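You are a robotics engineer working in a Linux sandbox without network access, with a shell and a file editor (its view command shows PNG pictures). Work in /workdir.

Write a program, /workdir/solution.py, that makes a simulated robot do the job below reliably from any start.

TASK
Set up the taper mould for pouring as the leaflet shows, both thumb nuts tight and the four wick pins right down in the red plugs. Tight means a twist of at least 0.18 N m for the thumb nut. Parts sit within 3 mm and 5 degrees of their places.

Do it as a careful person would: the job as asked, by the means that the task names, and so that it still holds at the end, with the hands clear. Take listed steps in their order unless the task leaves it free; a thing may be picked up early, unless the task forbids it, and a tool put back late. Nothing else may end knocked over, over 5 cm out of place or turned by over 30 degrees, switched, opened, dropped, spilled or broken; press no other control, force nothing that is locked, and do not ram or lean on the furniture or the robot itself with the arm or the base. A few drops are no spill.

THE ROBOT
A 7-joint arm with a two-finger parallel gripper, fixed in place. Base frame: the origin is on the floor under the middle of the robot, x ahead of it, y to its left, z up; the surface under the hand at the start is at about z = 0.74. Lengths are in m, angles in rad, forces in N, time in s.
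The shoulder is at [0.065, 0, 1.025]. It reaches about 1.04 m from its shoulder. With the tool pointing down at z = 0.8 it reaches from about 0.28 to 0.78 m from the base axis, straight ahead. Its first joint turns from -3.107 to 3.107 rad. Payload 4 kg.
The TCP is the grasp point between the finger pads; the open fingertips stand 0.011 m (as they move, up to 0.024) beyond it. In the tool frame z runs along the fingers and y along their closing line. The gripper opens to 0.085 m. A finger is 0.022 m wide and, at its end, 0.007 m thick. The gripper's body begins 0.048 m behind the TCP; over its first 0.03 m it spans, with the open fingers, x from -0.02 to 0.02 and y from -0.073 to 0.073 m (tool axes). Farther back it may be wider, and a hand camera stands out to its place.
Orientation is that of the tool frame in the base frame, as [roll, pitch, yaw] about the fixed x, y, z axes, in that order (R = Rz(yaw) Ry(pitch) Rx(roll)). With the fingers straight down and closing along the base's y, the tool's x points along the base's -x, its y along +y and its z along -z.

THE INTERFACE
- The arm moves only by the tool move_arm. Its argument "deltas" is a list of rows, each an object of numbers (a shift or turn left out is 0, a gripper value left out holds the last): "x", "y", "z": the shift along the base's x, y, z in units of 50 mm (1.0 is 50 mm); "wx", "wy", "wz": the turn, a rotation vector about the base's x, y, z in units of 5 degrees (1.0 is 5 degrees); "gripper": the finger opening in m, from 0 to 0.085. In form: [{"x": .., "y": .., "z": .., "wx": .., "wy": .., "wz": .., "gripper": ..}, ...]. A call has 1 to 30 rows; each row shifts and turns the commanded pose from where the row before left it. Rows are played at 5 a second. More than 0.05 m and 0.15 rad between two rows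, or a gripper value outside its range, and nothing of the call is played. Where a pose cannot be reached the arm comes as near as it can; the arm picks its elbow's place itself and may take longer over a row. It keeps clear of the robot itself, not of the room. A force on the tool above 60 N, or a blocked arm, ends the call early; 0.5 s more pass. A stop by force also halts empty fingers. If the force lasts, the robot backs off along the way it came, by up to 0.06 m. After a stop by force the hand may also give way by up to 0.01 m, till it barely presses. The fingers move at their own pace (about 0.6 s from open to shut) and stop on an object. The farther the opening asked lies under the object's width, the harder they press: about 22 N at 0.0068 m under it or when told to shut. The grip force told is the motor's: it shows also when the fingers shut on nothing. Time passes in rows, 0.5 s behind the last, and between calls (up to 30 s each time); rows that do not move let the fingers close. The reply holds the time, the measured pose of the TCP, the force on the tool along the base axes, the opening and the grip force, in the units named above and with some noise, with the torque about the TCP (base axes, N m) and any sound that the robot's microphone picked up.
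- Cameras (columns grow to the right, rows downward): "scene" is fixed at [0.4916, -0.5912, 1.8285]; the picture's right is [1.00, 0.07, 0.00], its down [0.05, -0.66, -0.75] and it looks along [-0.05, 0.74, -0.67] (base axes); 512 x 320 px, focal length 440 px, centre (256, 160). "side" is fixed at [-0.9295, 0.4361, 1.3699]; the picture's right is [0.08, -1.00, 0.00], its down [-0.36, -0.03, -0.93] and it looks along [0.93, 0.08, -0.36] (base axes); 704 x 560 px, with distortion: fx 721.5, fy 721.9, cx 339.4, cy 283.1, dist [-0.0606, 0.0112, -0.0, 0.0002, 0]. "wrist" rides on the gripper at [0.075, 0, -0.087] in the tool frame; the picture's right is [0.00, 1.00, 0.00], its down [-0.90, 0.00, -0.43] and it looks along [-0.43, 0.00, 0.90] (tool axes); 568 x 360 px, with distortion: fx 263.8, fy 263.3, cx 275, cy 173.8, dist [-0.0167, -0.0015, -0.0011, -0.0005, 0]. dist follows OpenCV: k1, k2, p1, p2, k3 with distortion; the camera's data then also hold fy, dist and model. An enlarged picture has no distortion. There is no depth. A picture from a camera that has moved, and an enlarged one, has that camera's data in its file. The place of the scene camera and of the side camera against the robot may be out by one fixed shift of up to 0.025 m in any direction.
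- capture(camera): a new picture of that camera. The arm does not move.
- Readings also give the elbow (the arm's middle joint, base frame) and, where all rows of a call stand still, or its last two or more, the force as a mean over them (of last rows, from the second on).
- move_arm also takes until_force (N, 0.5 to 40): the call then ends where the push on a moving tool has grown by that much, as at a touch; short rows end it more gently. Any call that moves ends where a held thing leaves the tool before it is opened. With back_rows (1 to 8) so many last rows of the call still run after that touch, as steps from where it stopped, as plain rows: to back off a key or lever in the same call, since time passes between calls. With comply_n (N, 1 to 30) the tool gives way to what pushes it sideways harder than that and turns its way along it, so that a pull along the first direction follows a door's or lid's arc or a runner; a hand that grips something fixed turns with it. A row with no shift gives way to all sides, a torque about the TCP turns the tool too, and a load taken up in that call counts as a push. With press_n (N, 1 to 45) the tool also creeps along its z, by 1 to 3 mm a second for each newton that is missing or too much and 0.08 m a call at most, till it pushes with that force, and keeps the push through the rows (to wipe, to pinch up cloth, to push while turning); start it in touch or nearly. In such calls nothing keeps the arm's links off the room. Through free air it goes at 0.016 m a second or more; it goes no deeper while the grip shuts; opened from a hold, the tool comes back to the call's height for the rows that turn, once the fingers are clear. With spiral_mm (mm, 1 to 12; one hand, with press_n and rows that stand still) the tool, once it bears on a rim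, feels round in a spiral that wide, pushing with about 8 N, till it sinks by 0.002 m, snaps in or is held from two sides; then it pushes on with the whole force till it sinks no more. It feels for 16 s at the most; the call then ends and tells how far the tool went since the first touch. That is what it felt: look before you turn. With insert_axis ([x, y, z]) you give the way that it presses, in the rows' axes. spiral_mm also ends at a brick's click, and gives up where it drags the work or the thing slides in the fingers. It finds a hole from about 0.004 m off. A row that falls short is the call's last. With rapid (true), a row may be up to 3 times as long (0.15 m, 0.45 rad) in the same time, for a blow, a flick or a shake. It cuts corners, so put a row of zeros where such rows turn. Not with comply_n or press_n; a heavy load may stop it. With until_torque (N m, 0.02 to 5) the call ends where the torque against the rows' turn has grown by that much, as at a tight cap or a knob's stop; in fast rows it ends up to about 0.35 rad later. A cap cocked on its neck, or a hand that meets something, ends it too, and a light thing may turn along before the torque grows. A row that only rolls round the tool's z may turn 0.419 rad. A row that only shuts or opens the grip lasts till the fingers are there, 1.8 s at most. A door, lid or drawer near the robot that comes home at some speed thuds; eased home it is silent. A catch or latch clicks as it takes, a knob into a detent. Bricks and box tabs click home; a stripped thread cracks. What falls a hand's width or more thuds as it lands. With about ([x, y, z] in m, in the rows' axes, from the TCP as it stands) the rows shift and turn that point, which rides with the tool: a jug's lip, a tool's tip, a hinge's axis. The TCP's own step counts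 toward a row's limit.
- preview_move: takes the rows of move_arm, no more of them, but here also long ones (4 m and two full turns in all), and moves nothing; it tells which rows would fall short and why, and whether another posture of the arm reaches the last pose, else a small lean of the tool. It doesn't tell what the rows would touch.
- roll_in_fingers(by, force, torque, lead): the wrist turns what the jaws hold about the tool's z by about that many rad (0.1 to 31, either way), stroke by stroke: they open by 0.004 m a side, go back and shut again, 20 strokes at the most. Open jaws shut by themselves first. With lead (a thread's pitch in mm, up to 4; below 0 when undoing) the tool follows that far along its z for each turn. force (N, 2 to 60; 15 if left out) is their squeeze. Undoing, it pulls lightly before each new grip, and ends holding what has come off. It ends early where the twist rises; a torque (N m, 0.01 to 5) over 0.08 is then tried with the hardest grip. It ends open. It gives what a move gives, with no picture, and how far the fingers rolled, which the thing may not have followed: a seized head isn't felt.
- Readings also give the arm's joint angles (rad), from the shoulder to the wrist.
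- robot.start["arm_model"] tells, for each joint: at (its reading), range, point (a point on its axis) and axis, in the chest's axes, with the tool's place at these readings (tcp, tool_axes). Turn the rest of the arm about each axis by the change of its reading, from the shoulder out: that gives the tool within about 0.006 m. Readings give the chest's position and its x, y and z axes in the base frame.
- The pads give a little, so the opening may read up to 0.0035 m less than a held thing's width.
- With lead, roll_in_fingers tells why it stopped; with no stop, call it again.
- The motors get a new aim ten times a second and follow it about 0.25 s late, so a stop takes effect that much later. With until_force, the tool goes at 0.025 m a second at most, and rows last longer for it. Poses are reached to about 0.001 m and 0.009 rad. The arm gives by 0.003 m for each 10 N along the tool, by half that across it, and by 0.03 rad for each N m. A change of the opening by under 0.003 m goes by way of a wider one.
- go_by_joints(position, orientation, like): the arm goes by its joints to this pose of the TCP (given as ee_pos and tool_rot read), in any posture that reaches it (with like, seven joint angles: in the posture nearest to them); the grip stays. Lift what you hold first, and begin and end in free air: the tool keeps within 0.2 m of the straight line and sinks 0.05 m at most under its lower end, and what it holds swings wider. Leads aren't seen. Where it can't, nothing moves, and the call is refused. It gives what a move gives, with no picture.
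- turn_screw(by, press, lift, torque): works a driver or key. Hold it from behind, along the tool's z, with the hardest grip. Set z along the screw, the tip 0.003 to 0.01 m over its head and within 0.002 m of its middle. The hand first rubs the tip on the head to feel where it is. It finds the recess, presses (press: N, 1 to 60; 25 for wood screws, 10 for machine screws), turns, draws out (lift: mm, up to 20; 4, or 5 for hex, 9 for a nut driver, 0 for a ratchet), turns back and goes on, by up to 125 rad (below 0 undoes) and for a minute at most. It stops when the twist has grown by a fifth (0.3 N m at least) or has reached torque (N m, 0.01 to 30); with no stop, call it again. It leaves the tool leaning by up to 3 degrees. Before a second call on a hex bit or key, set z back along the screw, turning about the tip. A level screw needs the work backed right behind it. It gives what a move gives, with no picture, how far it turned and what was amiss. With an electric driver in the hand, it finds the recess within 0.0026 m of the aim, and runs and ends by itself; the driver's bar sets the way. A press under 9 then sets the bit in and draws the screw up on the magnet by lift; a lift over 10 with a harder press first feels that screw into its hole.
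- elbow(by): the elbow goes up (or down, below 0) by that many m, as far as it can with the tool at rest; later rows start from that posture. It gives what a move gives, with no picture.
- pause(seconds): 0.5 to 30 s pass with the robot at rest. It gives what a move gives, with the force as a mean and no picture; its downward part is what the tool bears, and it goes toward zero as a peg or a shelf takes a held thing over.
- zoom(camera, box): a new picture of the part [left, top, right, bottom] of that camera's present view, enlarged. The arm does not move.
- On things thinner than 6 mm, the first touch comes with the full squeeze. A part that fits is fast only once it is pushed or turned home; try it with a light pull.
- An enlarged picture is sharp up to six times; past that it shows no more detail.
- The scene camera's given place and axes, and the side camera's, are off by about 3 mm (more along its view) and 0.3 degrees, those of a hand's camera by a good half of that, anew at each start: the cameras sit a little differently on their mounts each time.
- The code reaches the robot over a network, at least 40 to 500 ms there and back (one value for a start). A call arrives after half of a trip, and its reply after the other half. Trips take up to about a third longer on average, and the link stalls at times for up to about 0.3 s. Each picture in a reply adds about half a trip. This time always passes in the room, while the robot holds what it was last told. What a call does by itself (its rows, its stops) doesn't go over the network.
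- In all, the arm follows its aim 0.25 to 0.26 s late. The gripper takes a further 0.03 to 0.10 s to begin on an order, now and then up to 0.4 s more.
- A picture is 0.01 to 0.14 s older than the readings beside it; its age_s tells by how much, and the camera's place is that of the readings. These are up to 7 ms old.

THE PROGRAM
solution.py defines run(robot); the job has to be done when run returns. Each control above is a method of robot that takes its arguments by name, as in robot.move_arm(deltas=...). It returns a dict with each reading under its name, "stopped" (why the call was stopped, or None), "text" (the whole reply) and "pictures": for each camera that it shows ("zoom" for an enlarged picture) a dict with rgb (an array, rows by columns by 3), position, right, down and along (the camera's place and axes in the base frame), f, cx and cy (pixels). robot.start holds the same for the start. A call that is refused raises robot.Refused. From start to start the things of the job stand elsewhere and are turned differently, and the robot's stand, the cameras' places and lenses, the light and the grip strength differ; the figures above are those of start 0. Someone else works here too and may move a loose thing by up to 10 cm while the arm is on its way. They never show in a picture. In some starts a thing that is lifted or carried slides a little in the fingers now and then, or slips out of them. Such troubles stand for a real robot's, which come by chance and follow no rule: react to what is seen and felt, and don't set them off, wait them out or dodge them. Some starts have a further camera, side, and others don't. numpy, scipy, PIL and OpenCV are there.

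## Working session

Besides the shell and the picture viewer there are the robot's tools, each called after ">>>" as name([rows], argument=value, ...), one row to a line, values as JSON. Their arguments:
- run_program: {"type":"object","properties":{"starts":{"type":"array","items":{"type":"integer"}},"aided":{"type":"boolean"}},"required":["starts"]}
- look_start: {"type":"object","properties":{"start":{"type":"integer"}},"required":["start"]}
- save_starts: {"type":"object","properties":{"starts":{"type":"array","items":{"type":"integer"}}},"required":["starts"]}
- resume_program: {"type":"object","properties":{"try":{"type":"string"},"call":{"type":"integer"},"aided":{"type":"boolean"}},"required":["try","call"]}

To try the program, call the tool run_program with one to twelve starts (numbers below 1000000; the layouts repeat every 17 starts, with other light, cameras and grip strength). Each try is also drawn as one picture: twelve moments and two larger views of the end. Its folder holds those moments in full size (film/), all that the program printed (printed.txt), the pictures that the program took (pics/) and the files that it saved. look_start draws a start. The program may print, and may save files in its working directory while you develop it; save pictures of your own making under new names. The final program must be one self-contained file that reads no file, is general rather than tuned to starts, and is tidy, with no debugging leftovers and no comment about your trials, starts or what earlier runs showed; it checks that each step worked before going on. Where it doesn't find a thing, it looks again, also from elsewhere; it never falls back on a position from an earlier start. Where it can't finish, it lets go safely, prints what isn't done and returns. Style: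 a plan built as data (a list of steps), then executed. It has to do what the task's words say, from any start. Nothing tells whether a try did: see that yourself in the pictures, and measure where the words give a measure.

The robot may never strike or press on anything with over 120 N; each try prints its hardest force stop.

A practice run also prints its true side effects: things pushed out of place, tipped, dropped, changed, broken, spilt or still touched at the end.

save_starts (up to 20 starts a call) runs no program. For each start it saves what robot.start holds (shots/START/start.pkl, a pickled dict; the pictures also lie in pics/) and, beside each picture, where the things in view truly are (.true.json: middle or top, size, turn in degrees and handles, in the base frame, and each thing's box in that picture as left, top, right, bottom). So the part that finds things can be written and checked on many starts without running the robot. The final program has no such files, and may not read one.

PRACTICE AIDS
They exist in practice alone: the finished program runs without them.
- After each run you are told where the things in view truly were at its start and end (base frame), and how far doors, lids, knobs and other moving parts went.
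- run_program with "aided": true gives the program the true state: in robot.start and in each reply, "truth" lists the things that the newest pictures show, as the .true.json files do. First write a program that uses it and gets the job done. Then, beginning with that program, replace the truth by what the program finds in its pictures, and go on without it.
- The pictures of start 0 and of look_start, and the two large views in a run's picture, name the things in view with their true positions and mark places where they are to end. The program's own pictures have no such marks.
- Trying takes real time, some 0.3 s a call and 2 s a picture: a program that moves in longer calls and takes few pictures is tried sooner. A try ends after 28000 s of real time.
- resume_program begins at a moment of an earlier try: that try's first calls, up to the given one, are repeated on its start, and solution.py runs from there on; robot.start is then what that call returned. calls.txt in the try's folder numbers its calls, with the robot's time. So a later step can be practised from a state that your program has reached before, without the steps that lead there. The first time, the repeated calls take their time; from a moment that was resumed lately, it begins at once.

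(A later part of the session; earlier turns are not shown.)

```bash
cd /workdir; ls; wc -l src/*.py dev/*.py; cat src/a_geometry.py src/b_parts.py
```

```text
dev
pics
runs
shots
solution.py
src
start0
   148 src/a_geometry.py
   105 src/b_parts.py
   214 src/c_vision.py
   156 src/d_finder.py
   151 src/e_arm.py
   150 src/f_planner.py
    46 dev/collect1.py
    29 dev/collect2.py
    32 dev/dims.py
    60 dev/exp1.py
    18 dev/leaf.py
    39 dev/lib0.py
    44 dev/meas.py
    13 dev/mont.py
   924 dev/sol.py
    25 dev/tfind.py
    15 dev/tplan.py
    28 dev/util.py
    14 dev/vfit.py
     8 dev/vmask.py
  2219 total
"""Sets up the taper mould: plugs, tubes, pouring head, pin guide, thumb nuts and wick pins.

The hand camera finds every part by fitting a model of its edges to pictures. Each part is looked at
before it is gripped and again in the fingers, is set in by feel, and is checked in its seat.
"""
import copy
import functools
import itertools
import math
from collections import namedtuple
from dataclasses import dataclass

import cv2
import numpy as np
from scipy import ndimage
from scipy.spatial.transform import Rotation

# ---------------------------------------------------------------------------------------------------
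# Poses and solids (metres and radians; a pose is a 4 x 4 matrix)
# ---------------------------------------------------------------------------------------------------

X, Y, Z = np.eye(3)
MM = 0.001
DEG = math.pi / 180
norm = np.linalg.norm


def turn(vector):
    return cv2.Rodrigues(np.array(vector, float))[0]


def turn_between(start, end):
    """The rotation vector, in outer axes, that leads from one pose's orientation to another's."""
    return Rotation.from_matrix(end[:3, :3] @ start[:3, :3].T).as_rotvec()


def unit(vectors):
    return vectors / np.maximum(norm(vectors, axis=-1, keepdims=True), 1e-12)


def swing(start, end):
    """The least rotation vector that takes one direction into another."""
    axis = np.cross(start, end)
    return (unit(axis) if norm(axis) > 1e-9 else X) * math.atan2(norm(axis), start @ end)


def wrap(angle):
    return (angle + math.pi) % (2 * math.pi) - math.pi


def pose(position=(0, 0, 0), rotation=np.eye(3)):
    result = np.eye(4)
    result[:3, :3], result[:3, 3] = rotation, position
    return result


def inverse(frame):
    return pose(-frame[:3, :3].T @ frame[:3, 3], frame[:3, :3].T)


def carry(frame, points):
    return np.asarray(points, float) @ frame[:3, :3].T + frame[:3, 3]


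def shifted(frame, shift):
    return pose(frame[:3, 3] + shift, frame[:3, :3])


def turned(frame, vector, pivot):
    rotation = turn(vector)
    return pose(pivot + rotation @ (frame[:3, 3] - pivot), rotation @ frame[:3, :3])


def lean(frame):
    """The angle between a pose's z axis and the vertical."""
    return math.acos(np.clip(frame[2, 2], -1, 1))


def circle(count):
    angles = np.arange(count) * 2 * math.pi / count
    return np.stack([np.cos(angles), np.sin(angles), 0 * angles], 1)


def spaced(start, end, step):
    return np.linspace(start, end, max(2, math.ceil(norm(np.subtract(end, start)) / step) + 1))


Solid = namedtuple("Solid", "round centre half")


def block(xs, ys, zs):
    """A box from its spans in mm; a single number stands for a span to both sides."""
    spans = np.array([(-s, s) if np.isscalar(s) else sorted(s) for s in (xs, ys, zs)]) * MM
    return Solid(False, spans.mean(1), (spans[:, 1] - spans[:, 0]) / 2)


def drum(radius, zs, x=0):
    """A cylinder along z, in mm."""
    return block((x - radius, x + radius), radius, zs)._replace(round=True)


def distance(solids, points):
    """Signed distance from each point to the nearest solid."""
    nearest = np.full(points.shape[:-1], np.inf)
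    for solid in solids:
        offset = points - solid.centre
        over = np.abs(offset) - solid.half
        if solid.round:
            over = np.stack([np.hypot(offset[..., 0], offset[..., 1]) - solid.half[0], over[..., 2]], -1)
        nearest = np.minimum(nearest, norm(np.maximum(over, 0), axis=-1) + np.minimum(over.max(-1), 0))
    return nearest


def first_hit(solids, eye, points):
    """Where the sight line to each point first meets a solid: 1 at the point, infinite if never."""
    rays = points - eye
    rays = np.where(np.abs(rays) < 1e-12, 1e-12, rays)
    first = np.full(points.shape[:-1], np.inf)
    for solid in solids:
        start = eye - solid.centre
        low, high = (-solid.half - start) / rays, (solid.half - start) / rays
        enter, leave = np.minimum(low, high).max(-1), np.maximum(low, high).min(-1)
        if solid.round:
            a, b = (rays[..., :2] ** 2).sum(-1), rays[..., :2] @ start[:2]
            square = b * b - a * (start[:2] @ start[:2] - solid.half[0] ** 2)
            root = np.sqrt(np.maximum(square, 0))
            enter = np.maximum(enter, (-b - root) / a)
            leave = np.where(square > 0, np.minimum(leave, (root - b) / a), -np.inf)
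        first = np.where((enter < leave) & (enter > 0), np.minimum(first, enter), first)
    return first


def skin(solids, step):
    """Points spread over the surfaces of solids."""
    points = []
    for solid in solids:
        if solid.round:
            radius, height = solid.half[0], solid.half[2]
            rim = circle(max(4, math.ceil(2 * math.pi * radius / step))) * radius
            local = [rim + z * Z for z in spaced(-height, height, step)]
            local = np.vstack(local + [rim / 2 + height * Z, rim / 2 - height * Z])
        else:
            local = np.stack(np.meshgrid(*[spaced(-h, h, step) for h in solid.half]), -1).reshape(-1, 3)
            local = local[(np.abs(local) > solid.half - 1e-9).any(1)]
        points.append(local + solid.centre)
    return np.vstack(points)


# ---------------------------------------------------------------------------------------------------
# The parts (sizes in mm; each has its origin under its middle and z up as it sits in the mould)
# ---------------------------------------------------------------------------------------------------

BENCH = 0.74
SOCKETS = (-23, 23, -69, 69)
STUDS = (-115, 115)

# A tone weighs the logarithms of red, green and blue so that one material stands out from its
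# surroundings. "any" takes whatever change of colour there is.
TONES = {
    "red": (1.4, -1.4, 0), "unred": (-1.4, 1.4, 0), "green": (-1, 1, 0), "brown": (1, -1, 0),
    "blue": (-0.7, 0, 0.7), "gold": (-0.3, 1.7, -1.4), "pale": (-0.3, 0, 1.3), "dull": (0.3, 0, -1.3),
    "dark": (-0.8, 0, 0), "shaded": (-0.4, -0.5, -0.4), "any": (0, 0, 0),
}

Outline = namedtuple("Outline", "solids tone weight", defaults=(1.0,))
Loop = namedtuple("Loop", "points along tone facing weight")


def ring(radius, z, tone, x=0, facing=1, weight=1.0):
    """A round edge on a face that looks up (or down); the tone is higher inside."""
    rim = circle(min(48, max(14, round(4 * radius))))
    return Loop((rim * radius + x * X + z * Z) * MM, np.cross(Z, rim), tone, facing, weight)


def border(half_x, half_y, z, tone):
    """A rectangular edge on a face that looks up; the tone is higher inside."""
    corners = np.array([(sx * half_x, sy * half_y, z) for sx, sy in ((1, 1), (-1, 1), (-1, -1), (1, -1))]) * MM
    sides = [spaced(a, b, 4 * MM)[1:-1] for a, b in zip(corners, np.roll(corners, -1, 0))]
    return Loop(np.vstack(sides), np.vstack([np.tile(unit(s[1] - s[0]), (len(s), 1)) for s in sides]), tone, 1, 1.0)


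@dataclass(eq=False)
class Kind:
    """A sort of thing: its shape, and the edges that it shows."""
    name: str
    count: int
    solids: list
    outlines: list
    loops: list = ()
    reversible: bool = False

    def __post_init__(self):
        self.round = self.solids[0].round
        self.corners = skin(self.solids, 25 * MM)
        self.step = np.clip(np.ptp(self.corners, axis=0).max() / 40, 2 * MM, 12 * MM)
        self.skin = skin(self.solids, max(5 * MM, self.step))
        self.middle = self.solids[0].centre
        self.width = 2 * self.solids[0].half[1]


def base_kind():
    slab = block(134.9, 40, (1.4, 17))
    return Kind("base", 1, [slab] + [drum(3, (17, 154), x) for x in STUDS], [Outline([slab], "blue")],
                [ring(15.1, 15.3, "shaded", x, weight=0.3) for x in SOCKETS])


def plug_kind():
    solids = [drum(14.4, (0, 14)), drum(9.5, (14, 20.5)), drum(8.4, (20.5, 23.8))]
    return Kind("plug", 4, solids, [Outline(solids, "red")], [ring(7.5, 23.8, "shaded", weight=0.4)])


def tube_kind():
    wall = [drum(13, (0, 90))]
    rims = [ring(radius, z, tone, facing=facing) for radius, tone in ((12.8, "pale"), (9.6, "dull"))
            for z, facing in ((0, -1), (90, 1))]
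    return Kind("tube", 4, wall, [Outline(wall, "any", 0.25)], rims, reversible=True)


def head_kind():
    solids = [block(132, 24, (0, 8))] + [block(*spans, (0, 24)) for side in (-1, 1) for spans in
                                         ((132, (21 * side, 24 * side)), ((96 * side, 132 * side), 24))]
    loops = [border(96, 21, 24, "shaded")] + [ring(3.5, 24, "shaded", x) for x in STUDS]
    loops += [ring(9.2, 7.5, "brown", x, weight=0.5) for x in SOCKETS]
    loops += [ring(14, 0, "shaded", x, facing=-1, weight=0.5) for x in SOCKETS]
    return Kind("head", 1, solids, [Outline([block(132, 24, (0, 24))], "green")], loops)


def guide_kind():
    bar = [block(132, 10, (0, 8))]
    return Kind("guide", 1, bar, [Outline(bar, "pale")],
                [ring(1.8, 6.2, "dull", x) for x in SOCKETS] + [ring(3.4, 6.4, "dull", x) for x in STUDS])


def nut_kind():
    solids = [drum(12.7, (4, 14)), drum(7, (0, 4))]
    return Kind("nut", 2, solids, [Outline(solids, "gold")],
                [ring(3.25, 14, "shaded"), ring(3.25, 0, "shaded", facing=-1)])


def pin_kind():
    knob, shank = drum(6.3, (117, 130.7)), drum(1.5, (0, 117))
    return Kind("pin", 4, [knob, shank], [Outline([knob], "dark"), Outline([shank], "any", 0.04)])


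def leaflet_kind():
    board = [block(210, (0, 310), (-2, 0))]
    return Kind("leaflet", 1, board, [Outline(board, "pale")])


BASE, PLUG, TUBE, HEAD = base_kind(), plug_kind(), tube_kind(), head_kind()
GUIDE, NUT, PIN, LEAFLET = guide_kind(), nut_kind(), pin_kind(), leaflet_kind()
```

```bash
cd /workdir; cat src/c_vision.py
```

```text
# ---------------------------------------------------------------------------------------------------
# Pictures and the fitting of edge models
# ---------------------------------------------------------------------------------------------------


class View:
    """An undistorted picture with its camera's pose."""

    def __init__(self, picture):
        axes = np.column_stack([picture["right"], picture["down"], picture["along"]])
        self.camera = pose(picture["position"], Rotation.from_matrix(axes).as_matrix())
        self.focal, self.centre = picture["f"], np.array([picture["cx"], picture["cy"]]) - 0.5
        self.rgb = picture["rgb"].astype(np.float32)
        self.size = np.array(self.rgb.shape[1::-1])
        self.log = np.log(cv2.GaussianBlur(self.rgb, (0, 0), 0.7) + 4)
        self.screens = []

    @property
    def eye(self):
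        return self.camera[:3, 3]

    def seen_from(self, frame):
        """The same picture with its camera and screens given in another frame."""
        view = copy.copy(self)
        view.camera = inverse(frame) @ self.camera
        view.screens = [(inverse(frame) @ place, solids) for place, solids in self.screens]
        return view

    def behind(self, screens):
        """The same picture with further things that hide parts of it."""
        view = copy.copy(self)
        view.screens = self.screens + screens
        return view

    def project(self, points):
        local = carry(inverse(self.camera), points)
        return self.centre + self.focal * local[..., :2] / np.maximum(local[..., 2:], 1e-3)

    def on_level(self, pixels, height):
        """The points at a height that show at these pixels."""
        flat = (np.asarray(pixels, float) - self.centre) / self.focal
        rays = np.concatenate([flat, np.ones_like(flat[..., :1])], -1) @ self.camera[:3, :3].T
        return self.eye + rays * (height - self.eye[2]) / np.minimum(rays[..., 2:], -1e-3)

    def frames(self, points, border=3):
        pixels = self.project(points)
        return ((pixels >= border) & (pixels < self.size - 1 - border)).all(-1)

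    def shows(self, points, border=3):
        """Which points are in the picture and not behind a screen, such as a finger."""
        shown = self.frames(points, border)
        for place, solids in self.screens:
            back = inverse(place)
            shown[shown] = first_hit(solids, carry(back, self.eye), carry(back, points[shown])) > 0.995
        return shown

    def pixel_size(self, point):
        return abs(carry(inverse(self.camera), point)[2]) / self.focal


def sample(image, pixels):
    pixels = pixels.astype(np.float32)
    return cv2.remap(image, pixels[..., 0], pixels[..., 1], cv2.INTER_LINEAR, borderMode=cv2.BORDER_REPLICATE)


def silhouette(solids, eye, step):
    """Points on the silhouette of solids, with the edge's direction and the way outward at each."""
    points, along = [], []
    for solid in solids:
        if solid.round:
            radius, height = solid.half[0], solid.half[2]
            rim = circle(max(16, math.ceil(2 * math.pi * radius / step)))
            points += [solid.centre + rim * radius + side * height * Z for side in (-1, 1)]
            along += [np.cross(Z, rim)] * 2
            toward = (eye - solid.centre) * (X + Y)
            angle = math.acos(min(1, radius / max(norm(toward), 1e-9)))
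            lines = [(turn(side * angle * Z) @ unit(toward) * radius, height * Z) for side in (-1, 1)]
        else:
            lines = [(np.roll([0, a, b], k) * solid.half, np.eye(3)[k] * solid.half)
                     for k in range(3) for a in (-1, 1) for b in (-1, 1)]
        for middle, reach in lines:
            points.append(solid.centre + spaced(middle - reach, middle + reach, step)[1:-1])
            along.append(np.tile(unit(reach), (len(points[-1]), 1)))
    points, along = np.vstack(points), np.vstack(along)
    aside = unit(np.cross(along, points - eye))
    left, right = (np.isfinite(first_hit(solids, eye, points + side * 0.2 * MM * aside)) for side in (1, -1))
    edge = left != right
    return points[edge], along[edge], np.where(left[:, None], -aside, aside)[edge]


def model_edges(kind, eye):
    """A part's visible edges: points, directions, ways outward, tones and weights."""
    groups = [(*silhouette(outline.solids, eye, kind.step), outline) for outline in kind.outlines]
    groups += [(loop.points, loop.along, np.cross(loop.along, Z), loop) for loop in kind.loops
               if unit(eye - loop.points[0])[2] * loop.facing > 0.25]
    edges = [(points, along, outward, np.tile(TONES[look.tone], (len(points), 1)), np.full(len(points), look.weight))
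             for points, along, outward, look in groups]
    edges = [np.concatenate(column) for column in zip(*edges)]
    free = first_hit(kind.solids, eye, edges[0]) > 1 - 3 * MM / norm(eye - kind.middle)
    return [column[free] for column in edges]


Match = namedtuple("Match", "points pixels normals offsets weights expected")


def match_edges(kind, place, view, reach):
    """Looks across each model edge, up to `reach` pixels away, for the edge in the picture."""
    edges = model_edges(kind, carry(inverse(place), view.eye))
    shown = view.shows(carry(place, edges[0] + 0.5 * MM * edges[2]))
    points, along, outward, tones, weights = (column[shown] for column in edges)
    if len(points) == 0:
        return Match(points, np.zeros((0, 2)), np.zeros((0, 2)), weights, weights, 0.0)
    pixels, ahead, outside = (view.project(carry(place, points + 0.1 * MM * way)) for way in (0, along, outward))
    tangents = unit(ahead - pixels)
    normals = tangents[:, ::-1] * (1, -1)
    normals *= np.sign(((outside - pixels) * normals).sum(1))[:, None]

    def across(image, steps):
        line = pixels[:, None] + steps[..., None] * normals[:, None]
        return sum(sample(image, line + side * tangents[:, None]) for side in (-1, 0, 1)) / 3

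    steps = np.arange(-math.ceil(reach) - 1.5, math.ceil(reach) + 2)
    profile = across(view.log, steps[None])
    change, steps = profile[:, :-3] - profile[:, 3:], steps[:-3] + 1.5
    drop = np.where(tones.any(1)[:, None], (change * tones[:, None]).sum(-1), 0.8 * norm(change, axis=-1))
    peaks = (drop >= ndimage.maximum_filter1d(drop, 3, axis=1)) * np.minimum(drop, 0.7)
    best = (peaks * (1 - 0.4 * (steps / steps[-1]) ** 2)).argmax(1)
    found = (peaks[np.arange(len(best)), best] > 0.12) & (np.abs(steps[best]) < steps[-1])

    # The share of the inner colour in the pixels across an edge places it to a fraction of a pixel.
    offsets, half = steps[best], np.clip(1.2 * MM / view.pixel_size(place[:3, 3]), 1.3, 2.5)
    for _ in range(2):
        colours = across(view.rgb, offsets[:, None] + np.linspace(-half, half, 9))
        span = colours[:, :1] - colours[:, -1:]
        share = ((colours - colours[:, -1:]) * span).sum(-1) / ((span ** 2).sum(-1) + 1e-6)
        offsets = offsets + (np.clip(share, 0, 1).sum(1) - 4.5) * half / 4
    targets = pixels + offsets[:, None] * normals
    return Match(*(column[found] for column in (points, targets, normals, offsets, weights)), weights.sum())


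def misfits(matches, place, views):
    return np.concatenate([((view.project(carry(place, match.points)) - match.pixels) * match.normals).sum(1)
                           for match, view in zip(matches, views)])


def solve(residual, matches, start, scale):
    """Robust Gauss-Newton steps for unknowns that each have a standard normal prior."""
    x, basis = start.copy(), np.eye(len(start))
    weights = np.concatenate([match.weights for match in matches])
    for _ in range(2):
        errors = residual(x)
        slopes = np.stack([(residual(x + 1e-3 * e) - errors) / 1e-3 for e in basis], 1)
        weighted = slopes.T * weights / (1 + (errors / scale) ** 2) ** 2 / scale ** 2
        x -= np.linalg.solve(weighted @ slopes + basis, weighted @ errors + x)
    return x


def agreement(kind, place, views):
    """The share of a part's expected edges that the pictures show where they should be."""
    good = expected = 0
    for view in views:
        slack = max(1.1, 0.6 * MM / view.pixel_size(carry(place, kind.middle)))
        match = match_edges(kind, place, view, slack + 1)
        good, expected = good + match.weights[np.abs(match.offsets) < slack].sum(), expected + match.expected
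    return good / max(expected, 18)


def leeway(shift, rise, tilt, spin):
    """How far a guess may be off, in mm and degrees."""
    return np.array([shift * MM, shift * MM, rise * MM, tilt * DEG, tilt * DEG, spin * DEG])


def fit(kind, guess, views, spread, reach):
    """Refines a pose on pictures; returns it with its agreement.

    `spread` is the guess's leeway, and `reach` how far from the guess edges are looked for.
    """
    pivot = carry(guess, kind.middle)
    views = [view for view in views if view.frames(carry(guess, kind.corners)).any()]
    if not views:
        return guess, 0.0

    def placed(x):
        return shifted(turned(guess, x[3:] * spread[3:], pivot), x[:3] * spread[:3])

    x, pixels = np.zeros(6), max(3.0, reach / min(view.pixel_size(pivot) for view in views))
    for window in np.geomspace(pixels, 2.5, round(1.5 * math.log2(pixels / 2.5)) + 3):
        matches = [match_edges(kind, placed(x), view, window) for view in views]
        if sum(len(match.points) for match in matches) < 8:
            return guess, 0.0
        x = solve(lambda y: misfits(matches, placed(y), views), matches, x, 0.45 * window)
    return placed(x), agreement(kind, placed(x), views)


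def calibrate(kind, guess, views):
    """Finds how the camera sits on its mount, and a flat part's pose, from views on all sides of it."""
    spread = np.array([3 * MM] * 3 + [0.4 * DEG] * 3 + [10 * MM, 10 * MM, 0.3 * MM, 2 * DEG])

    def unpack(x):
        x = x * spread
        mount, copies = pose(x[:3], turn(x[3:6])), [copy.copy(view) for view in views]
        for view in copies:
            view.camera = view.camera @ mount
        return mount, shifted(turned(guess, x[9] * Z, guess[:3, 3]), x[6:9]), copies

    x = np.zeros(10)
    for window in (12, 8, 5, 3, 2, 2):
        _, place, copies = unpack(x)
        matches = [match_edges(kind, place, view, window) for view in copies]
        x = solve(lambda y: misfits(matches, *unpack(y)[1:]), matches, x, 0.4 * window)
    mount, place, copies = unpack(x)
    return mount, place, agreement(kind, place, copies)
```

```bash
cd /workdir; cat src/d_finder.py
```

```text
# ---------------------------------------------------------------------------------------------------
# Finding things: patches of colour on level planes give guesses, which the edge models then test
# ---------------------------------------------------------------------------------------------------

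WOOD = np.array([0.38, 0.42])

# Colours by log(red / green), log(green / blue) and log brightness against the bench's wood.
COLOURS = {
    "wood": lambda warm, yellow, light: (abs(warm - 0.4) < 0.2) & (abs(yellow - 0.42) < 0.2),
    "foreign": lambda *tint: ~COLOURS["wood"](*tint),
    "red": lambda warm, yellow, light: (warm > 0.7) & (yellow < 0.45),
    "green": lambda warm, yellow, light: (warm < -0.25) & (yellow > 0.1),
    "blue": lambda warm, yellow, light: (warm < -0.08) & (yellow < -0.17),
    "gold": lambda warm, yellow, light: (yellow - 0.5 * warm > 0.5) & (warm > 0.05),
    "white": lambda warm, yellow, light: (abs(warm) < 0.2) & (abs(yellow) < 0.17) & (light > -0.5),
    "black": lambda warm, yellow, light: light < -0.95,
    "beech": lambda warm, yellow, light: (abs(warm - 0.11) < 0.11) & (abs(yellow - 0.33) < 0.17),
}

Sign = namedtuple("Sign", "colour height patch rests spread wall", defaults=(math.inf,))


def resting(height, about=X, degrees=0, at=(0, 0, 0), turns=1):
    """The poses of a part that is turned over by some degrees, with a point of it at a height in mm."""
    rotations = [turn(2 * math.pi * k / turns * Z) @ turn(degrees * DEG * about) for k in range(turns)]
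    return [pose((height * Z - rotation @ at) * MM, rotation) for rotation in rotations]


FLAT, LOOSE = leeway(8, 1.5, 1, 4), leeway(8, 10, 12, 20)
SIGNS = {
    LEAFLET: [Sign("foreign", 10, block(215, 20, 1), resting(25, X, 60, (0, 29, 0), 2), leeway(40, 2, 1, 3))],
    BASE: [Sign("blue", 15, block(135, 40, 1), resting(0), FLAT)],
    HEAD: [Sign("green", 18, block(132, 24, 1), resting(0) + resting(24, X, 180), leeway(8, 4, 3, 4)),
           Sign("green", 35, block(132, 14, 1), resting(24, X, 90, (0, 0, 12), 2), leeway(8, 4, 3, 4))],
    GUIDE: [Sign("white", 17, block(132, 10, 1), resting(12) + resting(0), leeway(8, 5, 4, 4))],
    PLUG: [Sign("red", 14, drum(15, 1), resting(0) + resting(24, X, 180), FLAT),
           Sign("red", 16, drum(15, 1), resting(14.4, Y, 90, (0, 0, 10), 8), leeway(5, 2, 6, 25))],
    NUT: [Sign("gold", 12, drum(13, 1), resting(0), FLAT),
          Sign("gold", 16, drum(12, 1), resting(12.7, Y, 90, (0, 0, 7), 8)[:4], leeway(5, 2, 3, 25))],
    TUBE: [Sign("white", top, drum(13.2, 1), resting(top - 90), leeway(6, 4, 1, 1), 3.4 * MM) for top in (90, 100)]
    + [Sign("white", 25, block(42, 10, 1), resting(13, Y, 90, (0, 0, 45)) + resting(35, Y, 60, (0, 0, 45), 2), LOOSE)],
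    PIN: [Sign("black", 132, drum(7, 1), resting(6.5), leeway(6, 2, 1, 1)),
          Sign("black", 8, drum(8, 1), resting(6.5, Y, 88, (0, 0, 123), 36), leeway(4, 2, 2, 6))],
}


def tints(view):
    return view.log[..., 0] - view.log[..., 1], view.log[..., 1] - view.log[..., 2], view.log.max(-1)


def within(polygon, point):
    """How far inside a level polygon a point lies."""
    return cv2.pointPolygonTest(polygon, (float(point[0]), float(point[1])), True)


def coincide(kind, place, other):
    return norm(carry(place, kind.middle) - carry(other, kind.middle)) < 0.9 * kind.width


class Chart:
    """Pictures laid out on level planes over a part of the bench."""

    def __init__(self, views, centre, radius, bench=None):
        self.views, self.bench = views, bench
        self.low, self.span = np.array(centre[:2]) - radius, 2 * radius
        colours = [np.stack(tints(view), -1)[::4, ::4].reshape(-1, 3) for view in views]
        woods = [each[COLOURS["wood"](*each.T)] for each in colours]
        usual = np.median(np.vstack(woods + [[*WOOD, 5.2]]), axis=0)
        self.casts = [(*usual[:2] - WOOD, np.median(wood[:, 2]) if len(wood) > 1000 else usual[2]) for wood in woods]

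    def points(self, height, cell):
        steps = np.arange(round(self.span / cell)) * cell
        x, y = np.meshgrid(self.low[0] + steps, self.low[1] + steps)
        return np.stack([x, y, np.full_like(x, height)], -1)

    def share(self, colour, height, cell):
        """For each cell of a level plane, the share of the pictures that show a colour there."""
        count = round(self.span / cell)
        total, seen = np.zeros((2, count, count), np.float32)
        coarse = self.points(height, 6 * MM)
        square = np.float32([(0, 0), (1, 0), (0, 1), (1, 1)])
        for view, cast in zip(self.views, self.casts):
            shown = view.shows(coarse)
            if shown.any():
                mask = COLOURS[colour](*(tint - shift for tint, shift in zip(tints(view), cast))).astype(np.float32)
                mask = cv2.GaussianBlur(mask, (0, 0), max(0.3, 0.4 * cell / view.pixel_size(coarse[shown][0])))
                cells = (view.on_level(square * 200, height)[:, :2] - self.low) / cell
                mapping = cv2.getPerspectiveTransform(square * 200, cells.astype(np.float32))
                weight = cv2.warpAffine(shown.astype(np.float32), np.eye(2, 3) * 6 * MM / cell, (count, count))
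                total += cv2.warpPerspective(mask, mapping, (count, count)) * weight
                seen += weight
        return total / np.maximum(seen, 0.5)

    def bench_under(self, point):
        """The outline of the bench that a point stands on."""
        points = self.points(BENCH, 5 * MM)[..., :2]
        labels, _ = ndimage.label(ndimage.binary_opening(self.share("wood", BENCH, 5 * MM) > 0.6, iterations=3))
        near = labels[(norm(points - point[:2], axis=-1) < 0.2) & (labels > 0)]
        return cv2.convexHull(points[np.isin(labels, near)].astype(np.float32))

    def fixtures(self):
        """Points on the beech racks and rests: the wide ones stand high, the slim ones low."""
        cell = 4 * MM
        points, beech = self.points(BENCH, cell), self.share("beech", BENCH + 15 * MM, cell) > 0.6
        beech = ndimage.binary_opening(beech) & (ndimage.uniform_filter(self.share("wood", BENCH, cell), 40) > 0.3)
        wide = ndimage.binary_opening(ndimage.binary_closing(beech, iterations=3), np.ones((6, 6)))
        return np.vstack([points[beech] + 10 * MM * Z] + [points[wide] + height * MM * Z for height in (23, 36)])

    def clearings(self):
        """Points on the bench, and how far the bare wood reaches round each."""
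        cell = 5 * MM
        points, bare = self.points(BENCH, cell), self.share("wood", BENCH, cell) > 0.6
        room = ndimage.distance_transform_edt(bare) * cell
        spots = [(point, free) for point, free in zip(points[::4, ::4].reshape(-1, 3), room[::4, ::4].ravel())
                 if free > 0.02 and within(self.bench, point) > 0.02]
        return np.array([point for point, _ in spots]), np.array([free for _, free in spots])

    def patches(self, sign, limit):
        """The frames on the bench over which a sign's patch of colour shows best."""
        length, width, _ = sign.patch.half
        cell = np.clip(min(width / 3, sign.wall / 2.5), 1.3 * MM, 5 * MM)
        share = self.share(sign.colour, BENCH + sign.height * MM, cell)
        margin = np.clip(width / 2, 3 * MM, 8 * MM)
        steps = np.arange(-math.ceil((length + margin) / cell), math.ceil((length + margin) / cell) + 1) * cell
        grid = np.stack([*np.meshgrid(steps, steps), np.zeros((len(steps),) * 2)], -1)
        angles = [0.0] if sign.patch.round else np.arange(0, math.pi, min(10 * DEG, 0.6 * width / length))
        best, heading = np.zeros((2, *share.shape), np.float32)
        for angle in angles:
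            depth = distance([sign.patch._replace(half=np.array([length, width, 1]))], grid @ turn(angle * Z))
            inside = (depth < 0) & (depth > -sign.wall)
            around = ~inside & (depth < margin)
            score = cv2.filter2D(share, -1, inside / inside.sum() - around / around.sum())
            heading[score > best] = angle
            best = np.maximum(best, score)
        peaks = np.argwhere((best > 0.3) & (best == ndimage.maximum_filter(best, round(2 * width / cell) + 1)))
        frames = [pose((*self.low + peak[::-1] * cell, BENCH), turn(heading[tuple(peak)] * Z))
                  for peak in sorted(peaks, key=lambda peak: -best[tuple(peak)])]
        return [frame for frame in frames if self.bench is None or within(self.bench, frame[:3, 3]) > 0][:limit]

    def find(self, kind, wanted, taken=(), signs=None):
        """The poses of up to so many things of a kind, leaving out those at places already known."""
        trials = []
        for sign in signs or SIGNS[kind]:
            for frame in self.patches(sign, kind.count + 3):
                reach = 2 * sign.spread[0] / 3 + 2 * MM
                fits = [fit(kind, frame @ rest, self.views, sign.spread, reach) for rest in sign.rests]
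                trials.append(max(fits, key=lambda trial: trial[1] + 0.1 * (lean(trial[0]) < 10 * DEG)))
            found = []
            for place, quality in sorted(trials, key=lambda trial: -trial[1]):
                if quality > 0.55 and not any(coincide(kind, place, other) for other in [*taken, *found]):
                    found.append(place)
                    if len(found) == wanted and quality > 0.7:
                        return found
        return found[:wanted]
```

```bash
cd /workdir; cat src/e_arm.py src/f_planner.py
```

```text
# ---------------------------------------------------------------------------------------------------
# The arm and its hand
# ---------------------------------------------------------------------------------------------------

SHOULDER = np.array([0.06, 0, 1.025])
UPPER_ARM, FOREARM, WRIST = 0.4208, 0.3143, 0.3095
LENS = pose((0.075, 0, -0.087), turn(-25.4 * DEG * Y) @ turn(90 * DEG * Z))
FULL_OPENING = 0.085


def fingertip(opening):
    """How far the fingertips stand beyond the TCP."""
    return math.sqrt(0.05715 ** 2 - (opening / 2 - 0.0051) ** 2) - 0.0325


@functools.lru_cache(maxsize=64)
def hand(opening):
    """The solids of the gripper and its camera, in the tool frame."""
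    gap, tip = opening / 2 / MM, fingertip(opening) / MM
    solids = [block(20, 43, (-100, -48)), drum(38, (-170, -98)), drum(47, (-350, -170)),
              block((-54, -30), 18, (-121, -81)), block((30, 98), 22, (-128, -81)),
              block((30, 78), 43, (-162, -137)), block(18, max(68, gap + 31), (-100, -60))]
    for side in (-1, 1):
        solids += [block(11, (side * gap, side * (gap + 7)), (tip - 6, tip)),
                   block(11, (side * gap, side * (gap + 14)), (tip - 43, tip - 6)),
                   block(18, (side * gap, side * (gap + 31)), (tip - 62, tip - 41))]
    return solids


@functools.lru_cache(maxsize=64)
def hand_corners(opening):
    return skin(hand(opening), 0.05)


def pointing(heading, pitch=0.0):
    """The orientation with the fingers down, tipped by `pitch` toward the camera's heading."""
    return turn(heading * Z) @ turn(-pitch * Y) @ np.diag([-1.0, 1, -1])


def bearing(point):
    return math.atan2(point[1] - SHOULDER[1], point[0] - SHOULDER[0])


def joints(tool):
    """The joint angles for a pose with the elbow up; None if it is out of easy reach."""
    wrist = tool[:3, 3] - WRIST * tool[:3, 2]
    reach = wrist - SHOULDER
    span = norm(reach)
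    if not 0.27 < span < UPPER_ARM + FOREARM - 0.012:
        return None
    elbow = math.acos((span ** 2 - UPPER_ARM ** 2 - FOREARM ** 2) / (2 * UPPER_ARM * FOREARM))
    shoulder = math.acos(reach[2] / span) - math.asin(FOREARM * math.sin(elbow) / span)
    last = (turn(bearing(wrist) * Z) @ turn((shoulder + elbow) * Y)).T @ tool[:3, :3] @ turn(math.pi * Z)
    bend = math.acos(np.clip(last[2, 2], -1, 1))
    angles = [bearing(wrist), shoulder, 0.0, elbow, -math.atan2(last[1, 2], last[0, 2]), bend,
              -math.atan2(last[2, 1], -last[2, 0])]
    return angles if 0.15 < bend < 1.95 and abs(angles[4]) < 1.5 and abs(angles[6]) < 2.8 else None


def polar(tool):
    """A pose as bearing, radius, height, spin and tilt. Even steps in these never unwind the wrist."""
    angle = bearing(tool[:3, 3])
    rotation = turn(-angle * Z) @ tool[:3, :3]
    tilt = swing(-Z, rotation[:, 2])
    level = turn(-tilt) @ rotation
    return np.array([angle, norm((tool[:3, 3] - SHOULDER)[:2]), tool[2, 3],
                     math.atan2(level[1, 0], level[0, 0]), tilt[0], tilt[1]])


def from_polar(angle, radius, height, spin, tilt_x, tilt_y):
    around = turn(angle * Z)
    return pose(SHOULDER * (X + Y) + radius * around[:, 0] + height * Z,
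                around @ turn([tilt_x, tilt_y, 0]) @ pointing(spin + math.pi))


def sweep(start, end, step=0.04):
    """Poses on an arc round the shoulder."""
    a, b = polar(start), polar(end)
    change = b - a
    length = norm([change[0] * max(a[1], b[1]), change[1], change[2]])
    count = math.ceil(max(length / step, (abs(change[0]) + norm(change[3:])) / 0.13, 1))
    return [from_polar(*(a + change * (k + 1) / count)) for k in range(count)]


def line(start, end, step=0.04):
    """Poses on a straight line."""
    shift, vector = end[:3, 3] - start[:3, 3], turn_between(start, end)
    count = math.ceil(max(norm(shift) / step, norm(vector) / 0.13, 1))
    shares = np.arange(1, count + 1) / count
    return [shifted(turned(start, vector * share, start[:3, 3]), shift * share) for share in shares]


class Arm:
    """Moves the robot, always from its measured pose, and takes pictures with the hand camera."""

    def __init__(self, robot):
        self.robot = robot
        self.mount = np.eye(4)
        self.note(robot.start)
        start = robot.start["pictures"]["wrist"]
        self.focal, self.centre = start["f"], np.array([start["cx"], start["cy"]])
        self.size = np.array(start["rgb"].shape[1::-1])

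    def note(self, reply):
        """Keeps a reply's readings; returns whether the call ran to its end."""
        self.reply = reply
        self.tool = pose(reply["ee_pos"], Rotation.from_euler("xyz", reply["tool_rot"]).as_matrix())
        self.width = reply["gripper_width"]
        return not reply["stopped"]

    def follow(self, poses, opening=None, **options):
        rows = []
        for start, end in zip([self.tool] + poses, poses):
            values = [*(end[:3, 3] - start[:3, 3]) / 0.05, *turn_between(start, end) / (5 * DEG)]
            rows.append(dict(zip(("x", "y", "z", "wx", "wy", "wz"), map(float, values))))
        if opening is not None:
            rows[0]["gripper"] = opening
        return all(self.note(self.robot.move_arm(deltas=rows[k:k + 29] + [{}], **options))
                   for k in range(0, len(rows), 29))

    def go(self, tool, step=0.04, **options):
        return self.follow(line(self.tool, tool, step), **options)

    def shift(self, vector, step=0.04, **options):
        return self.go(shifted(self.tool, vector), step, **options)

    def grip(self, opening):
        self.note(self.robot.move_arm(deltas=[{"gripper": float(opening)}, {}]))

    def repose(self, tool):
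        """Goes to a pose in free air by the joints, ending with the elbow up."""
        orientation = Rotation.from_matrix(tool[:3, :3]).as_euler("xyz")
        self.note(self.robot.go_by_joints(position=tool[:3, 3].tolist(), orientation=orientation.tolist(),
                                          like=joints(tool)))

    def picture(self, box):
        view = View(self.robot.zoom(camera="wrist", box=[float(edge) for edge in box])["pictures"]["zoom"])
        view.camera = view.camera @ self.mount
        view.screens = [(self.tool, hand(self.width + 2 * MM))]
        return view

    def picture_of(self, points, margin=0.15):
        """A picture enlarged on some points, as far as the camera sees them."""
        local = carry(inverse(self.tool @ LENS), points)
        pixels = np.clip(self.centre + self.focal * local[:, :2] / np.maximum(local[:, 2:], 0.01), 0, self.size)
        low, high = pixels.min(0), pixels.max(0)
        half = self.size / 2 * np.clip((1 + 2 * margin) * ((high - low) / self.size).max(), 1 / 6, 0.998)
        middle = np.clip((low + high) / 2, half + 0.01, self.size - half - 0.01)
        return self.picture([*(middle - half), *(middle + half)])


# ---------------------------------------------------------------------------------------------------
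# Choosing grips and ways
# ---------------------------------------------------------------------------------------------------

Hold = namedtuple("Hold", "tool width cost square")
Stance = namedtuple("Stance", "cost tool opening")
NO_STANCE = Stance(math.inf, None, None)
OVERHEAD = 0.915


def holds(kind, face, xs, zs, angles, width=None, site=np.eye(4), lever=1.0):
    """Ways to hold a part, as tool poses in its frame.

    The fingers close along the site's y on a `face` (half its length and its span of heights) and come
    down at one of the angles, with their tips at one of xs and zs. An off-centre grip costs 1 per `lever`.
    """
    width = width or kind.width
    half, low, high = face
    core = np.array([(x, 0, z) for x in np.arange(-half, half + 1, 2) for z in np.arange(low + 0.5, high)]) * MM
    result = []
    for angle, x, z in itertools.product(angles, xs, zs):
        rotation = pointing(0, angle * DEG)
        tip = pose((x * MM, 0, z * MM), rotation)
        local = carry(inverse(tip), core)
        touched = core[(np.abs(local[:, 0]) < 8.5 * MM) & (local[:, 2] < 0) & (local[:, 2] > -30 * MM), 2]
        tool = site @ shifted(tip, -fingertip(width) * rotation[:, 2])
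        if len(touched) > 4 and distance(hand(width + 8 * MM), carry(inverse(tool), kind.skin)).min() > 0.8 * MM:
            contact = min(1, np.ptp(touched) / (min(high - low - 1, 20) * MM))
            offset = norm((site @ tip)[:2, 3])
            result.append(Hold(tool, width, 2 * (1 - contact) + offset / lever, angle == 0 and offset < 1 * MM))
    return result


def both(*values):
    return [0] + [side * value for value in values for side in (-1, 1)]


STEEP, OVER = both(15, 30, 45, 60), [-150, -135, -120, 120, 135, 150]
HOLDS = {
    PLUG: holds(PLUG, (0, 0, 14), both(5), (4.5, 6, 7.7, 9.5, 11), STEEP + OVER, lever=0.02),
    TUBE: holds(TUBE, (0, 45, 90), both(6), (66, 74), STEEP, lever=0.02),
    HEAD: holds(HEAD, (130, 0, 24), both(25, 50, 75), (5, 9, 13), both(15, 30, 45), lever=0.03)
    + holds(HEAD, (20, 9, 24), both(5), (11, 13.5, 16), both(15, 30, 40), 36 * MM,
            pose((0.114, 0, 0), turn(90 * DEG * Z)), lever=0.03),
    GUIDE: holds(GUIDE, (130, 0, 8), both(20, 40, 60, 80), (1.6, 3.5), both(10, 20), lever=0.1),
    NUT: holds(NUT, (0, 4, 14), both(5), (3.5, 5.5, 7.5, 9.5), STEEP + OVER, lever=0.02),
    PIN: holds(PIN, (0, 117, 131), both(3), (113, 116, 119, 122), STEEP, lever=0.02),
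}


def twins(kind, place):
    """The poses that leave a thing as it is and keep its y level."""
    places, count = [place], 2
    if kind.reversible:
        places.append(place @ pose(2 * kind.middle, turn(math.pi * X)))
    if kind.round and abs(place[2, 2]) > math.cos(10 * DEG):
        count = 24
    elif kind.round:
        places = [each @ pose(rotation=turn(math.atan2(each[2, 1], each[2, 0]) * Z)) for each in places]
    return [each @ pose(rotation=turn(2 * math.pi * k / count * Z)) for each in places for k in range(count)]


def lowest(tool, opening):
    return carry(tool, hand_corners(opening))[:, 2].min()


def clearance(frame, solids, points):
    """How near some points come to solids in a frame, up to 30 mm."""
    local = carry(inverse(frame), points)
    low = np.min([solid.centre - solid.half for solid in solids], axis=0) - 0.03
    high = np.max([solid.centre + solid.half for solid in solids], axis=0) + 0.03
    return distance(solids, local[((local > low) & (local < high)).all(1)]).min(initial=0.03)


def stance(kind, place, hold, obstacles, rise, margins):
    """The best tool pose and opening for a hold on a part at a place, from where it must lift by `rise`."""
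    best = NO_STANCE
    for twin in twins(kind, place):
        tool = twin @ hold.tool
        tilt = math.acos(np.clip(-tool[2, 2], -1, 1))
        floor = lowest(tool, hold.width)
        if tilt > 52 * DEG or abs(tool[2, 1]) > 0.25 or floor < BENCH + 1.2 * MM:
            continue
        angles = joints(tool)
        if angles is None or joints(shifted(tool, rise * Z)) is None:
            continue
        cost = (tilt / (25 * DEG)) ** 2 + tilt + 0.04 * angles[6] ** 2
        if cost >= best.cost:
            continue
        lens, middle = carry(shifted(tool, 0.03 * Z), LENS[:3, 3]), tool[:3, 3] + 0.02 * tool[:3, 2]
        near = obstacles[obstacles[:, 2] > floor - 1 * MM]
        shares = np.clip((near - middle) @ (lens - middle) / norm(lens - middle) ** 2, 0.2, 1)
        cost += 0.5 * (norm(near - middle - shares[:, None] * (lens - middle), axis=1).min(initial=1) < 0.012)
        for margin in margins:
            opening = hold.width + 2 * margin
            room = clearance(tool, hand(opening), near)
            total = cost + 3 * (1 - min(room, 0.012) / 0.012) ** 2 + 100 * (margins[0] - margin)
            if room > 1.5 * MM and total < best.cost:
                best = Stance(total, tool, opening)
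    return best


Transfer = namedtuple("Transfer", "cost hold pick drop")
NO_TRANSFER = Transfer(math.inf, None, None, None)


def transfer(kind, start, end, options, obstacles, rises):
    """The best of some holds for taking a part from one place to another."""
    here, there = (obstacles[norm(obstacles[:, :2] - place[:2, 3], axis=1) < 0.42] for place in (start, end))
    best = NO_TRANSFER
    for hold in sorted(options, key=lambda hold: hold.cost):
        if hold.cost >= best.cost:
            break
        pick = stance(kind, start, hold, here, rises[0], (9 * MM, 4.5 * MM))
        if hold.cost + pick.cost < best.cost:
            drop = stance(kind, end, hold, there, rises[1], (4 * MM,))
            if hold.cost + pick.cost + drop.cost < best.cost:
                best = Transfer(hold.cost + pick.cost + drop.cost, hold, pick, drop)
    return best


def within_reach(tool):
    """The pose, drawn in toward the shoulder as far as it takes to reach it."""
    for _ in range(60):
        if norm(tool[:3, 3] - WRIST * tool[:3, 2] - SHOULDER) < UPPER_ARM + FOREARM - 0.0121:
            break
        tool = shifted(tool, -0.005 * unit((tool[:3, 3] - SHOULDER) * (X + Y)))
    return tool


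def way(start, end, solids, obstacles, step):
    """Poses that lead up from one pose, across over everything, and down to another."""
    corners = skin(solids, 0.05)

    def raised(tool, height):
        return within_reach(shifted(tool, max(0, height - carry(tool, corners)[:, 2].min()) * Z))

    best = (-math.inf, None)
    for height, radius in itertools.product(np.arange(OVERHEAD, 1.05, 0.03), (math.inf, 0.45)):
        first, last = raised(start, height), raised(end, height)
        stops = [first] + [from_polar(*np.minimum(polar(tool), [9, radius, 9, 9, 9, 9])) for tool in (first, last)]
        across = [raised(tool, height) for a, b in zip(stops, stops[1:] + [last]) for tool in sweep(a, b, step)]
        room = min(clearance(tool, solids, obstacles[obstacles[:, 2] > OVERHEAD - 0.01]) for tool in across)
        if room > best[0]:
            best = (room, line(start, first, step) + across + line(last, end, step))
        if room > 0.025:
            break
    return best[1]
```

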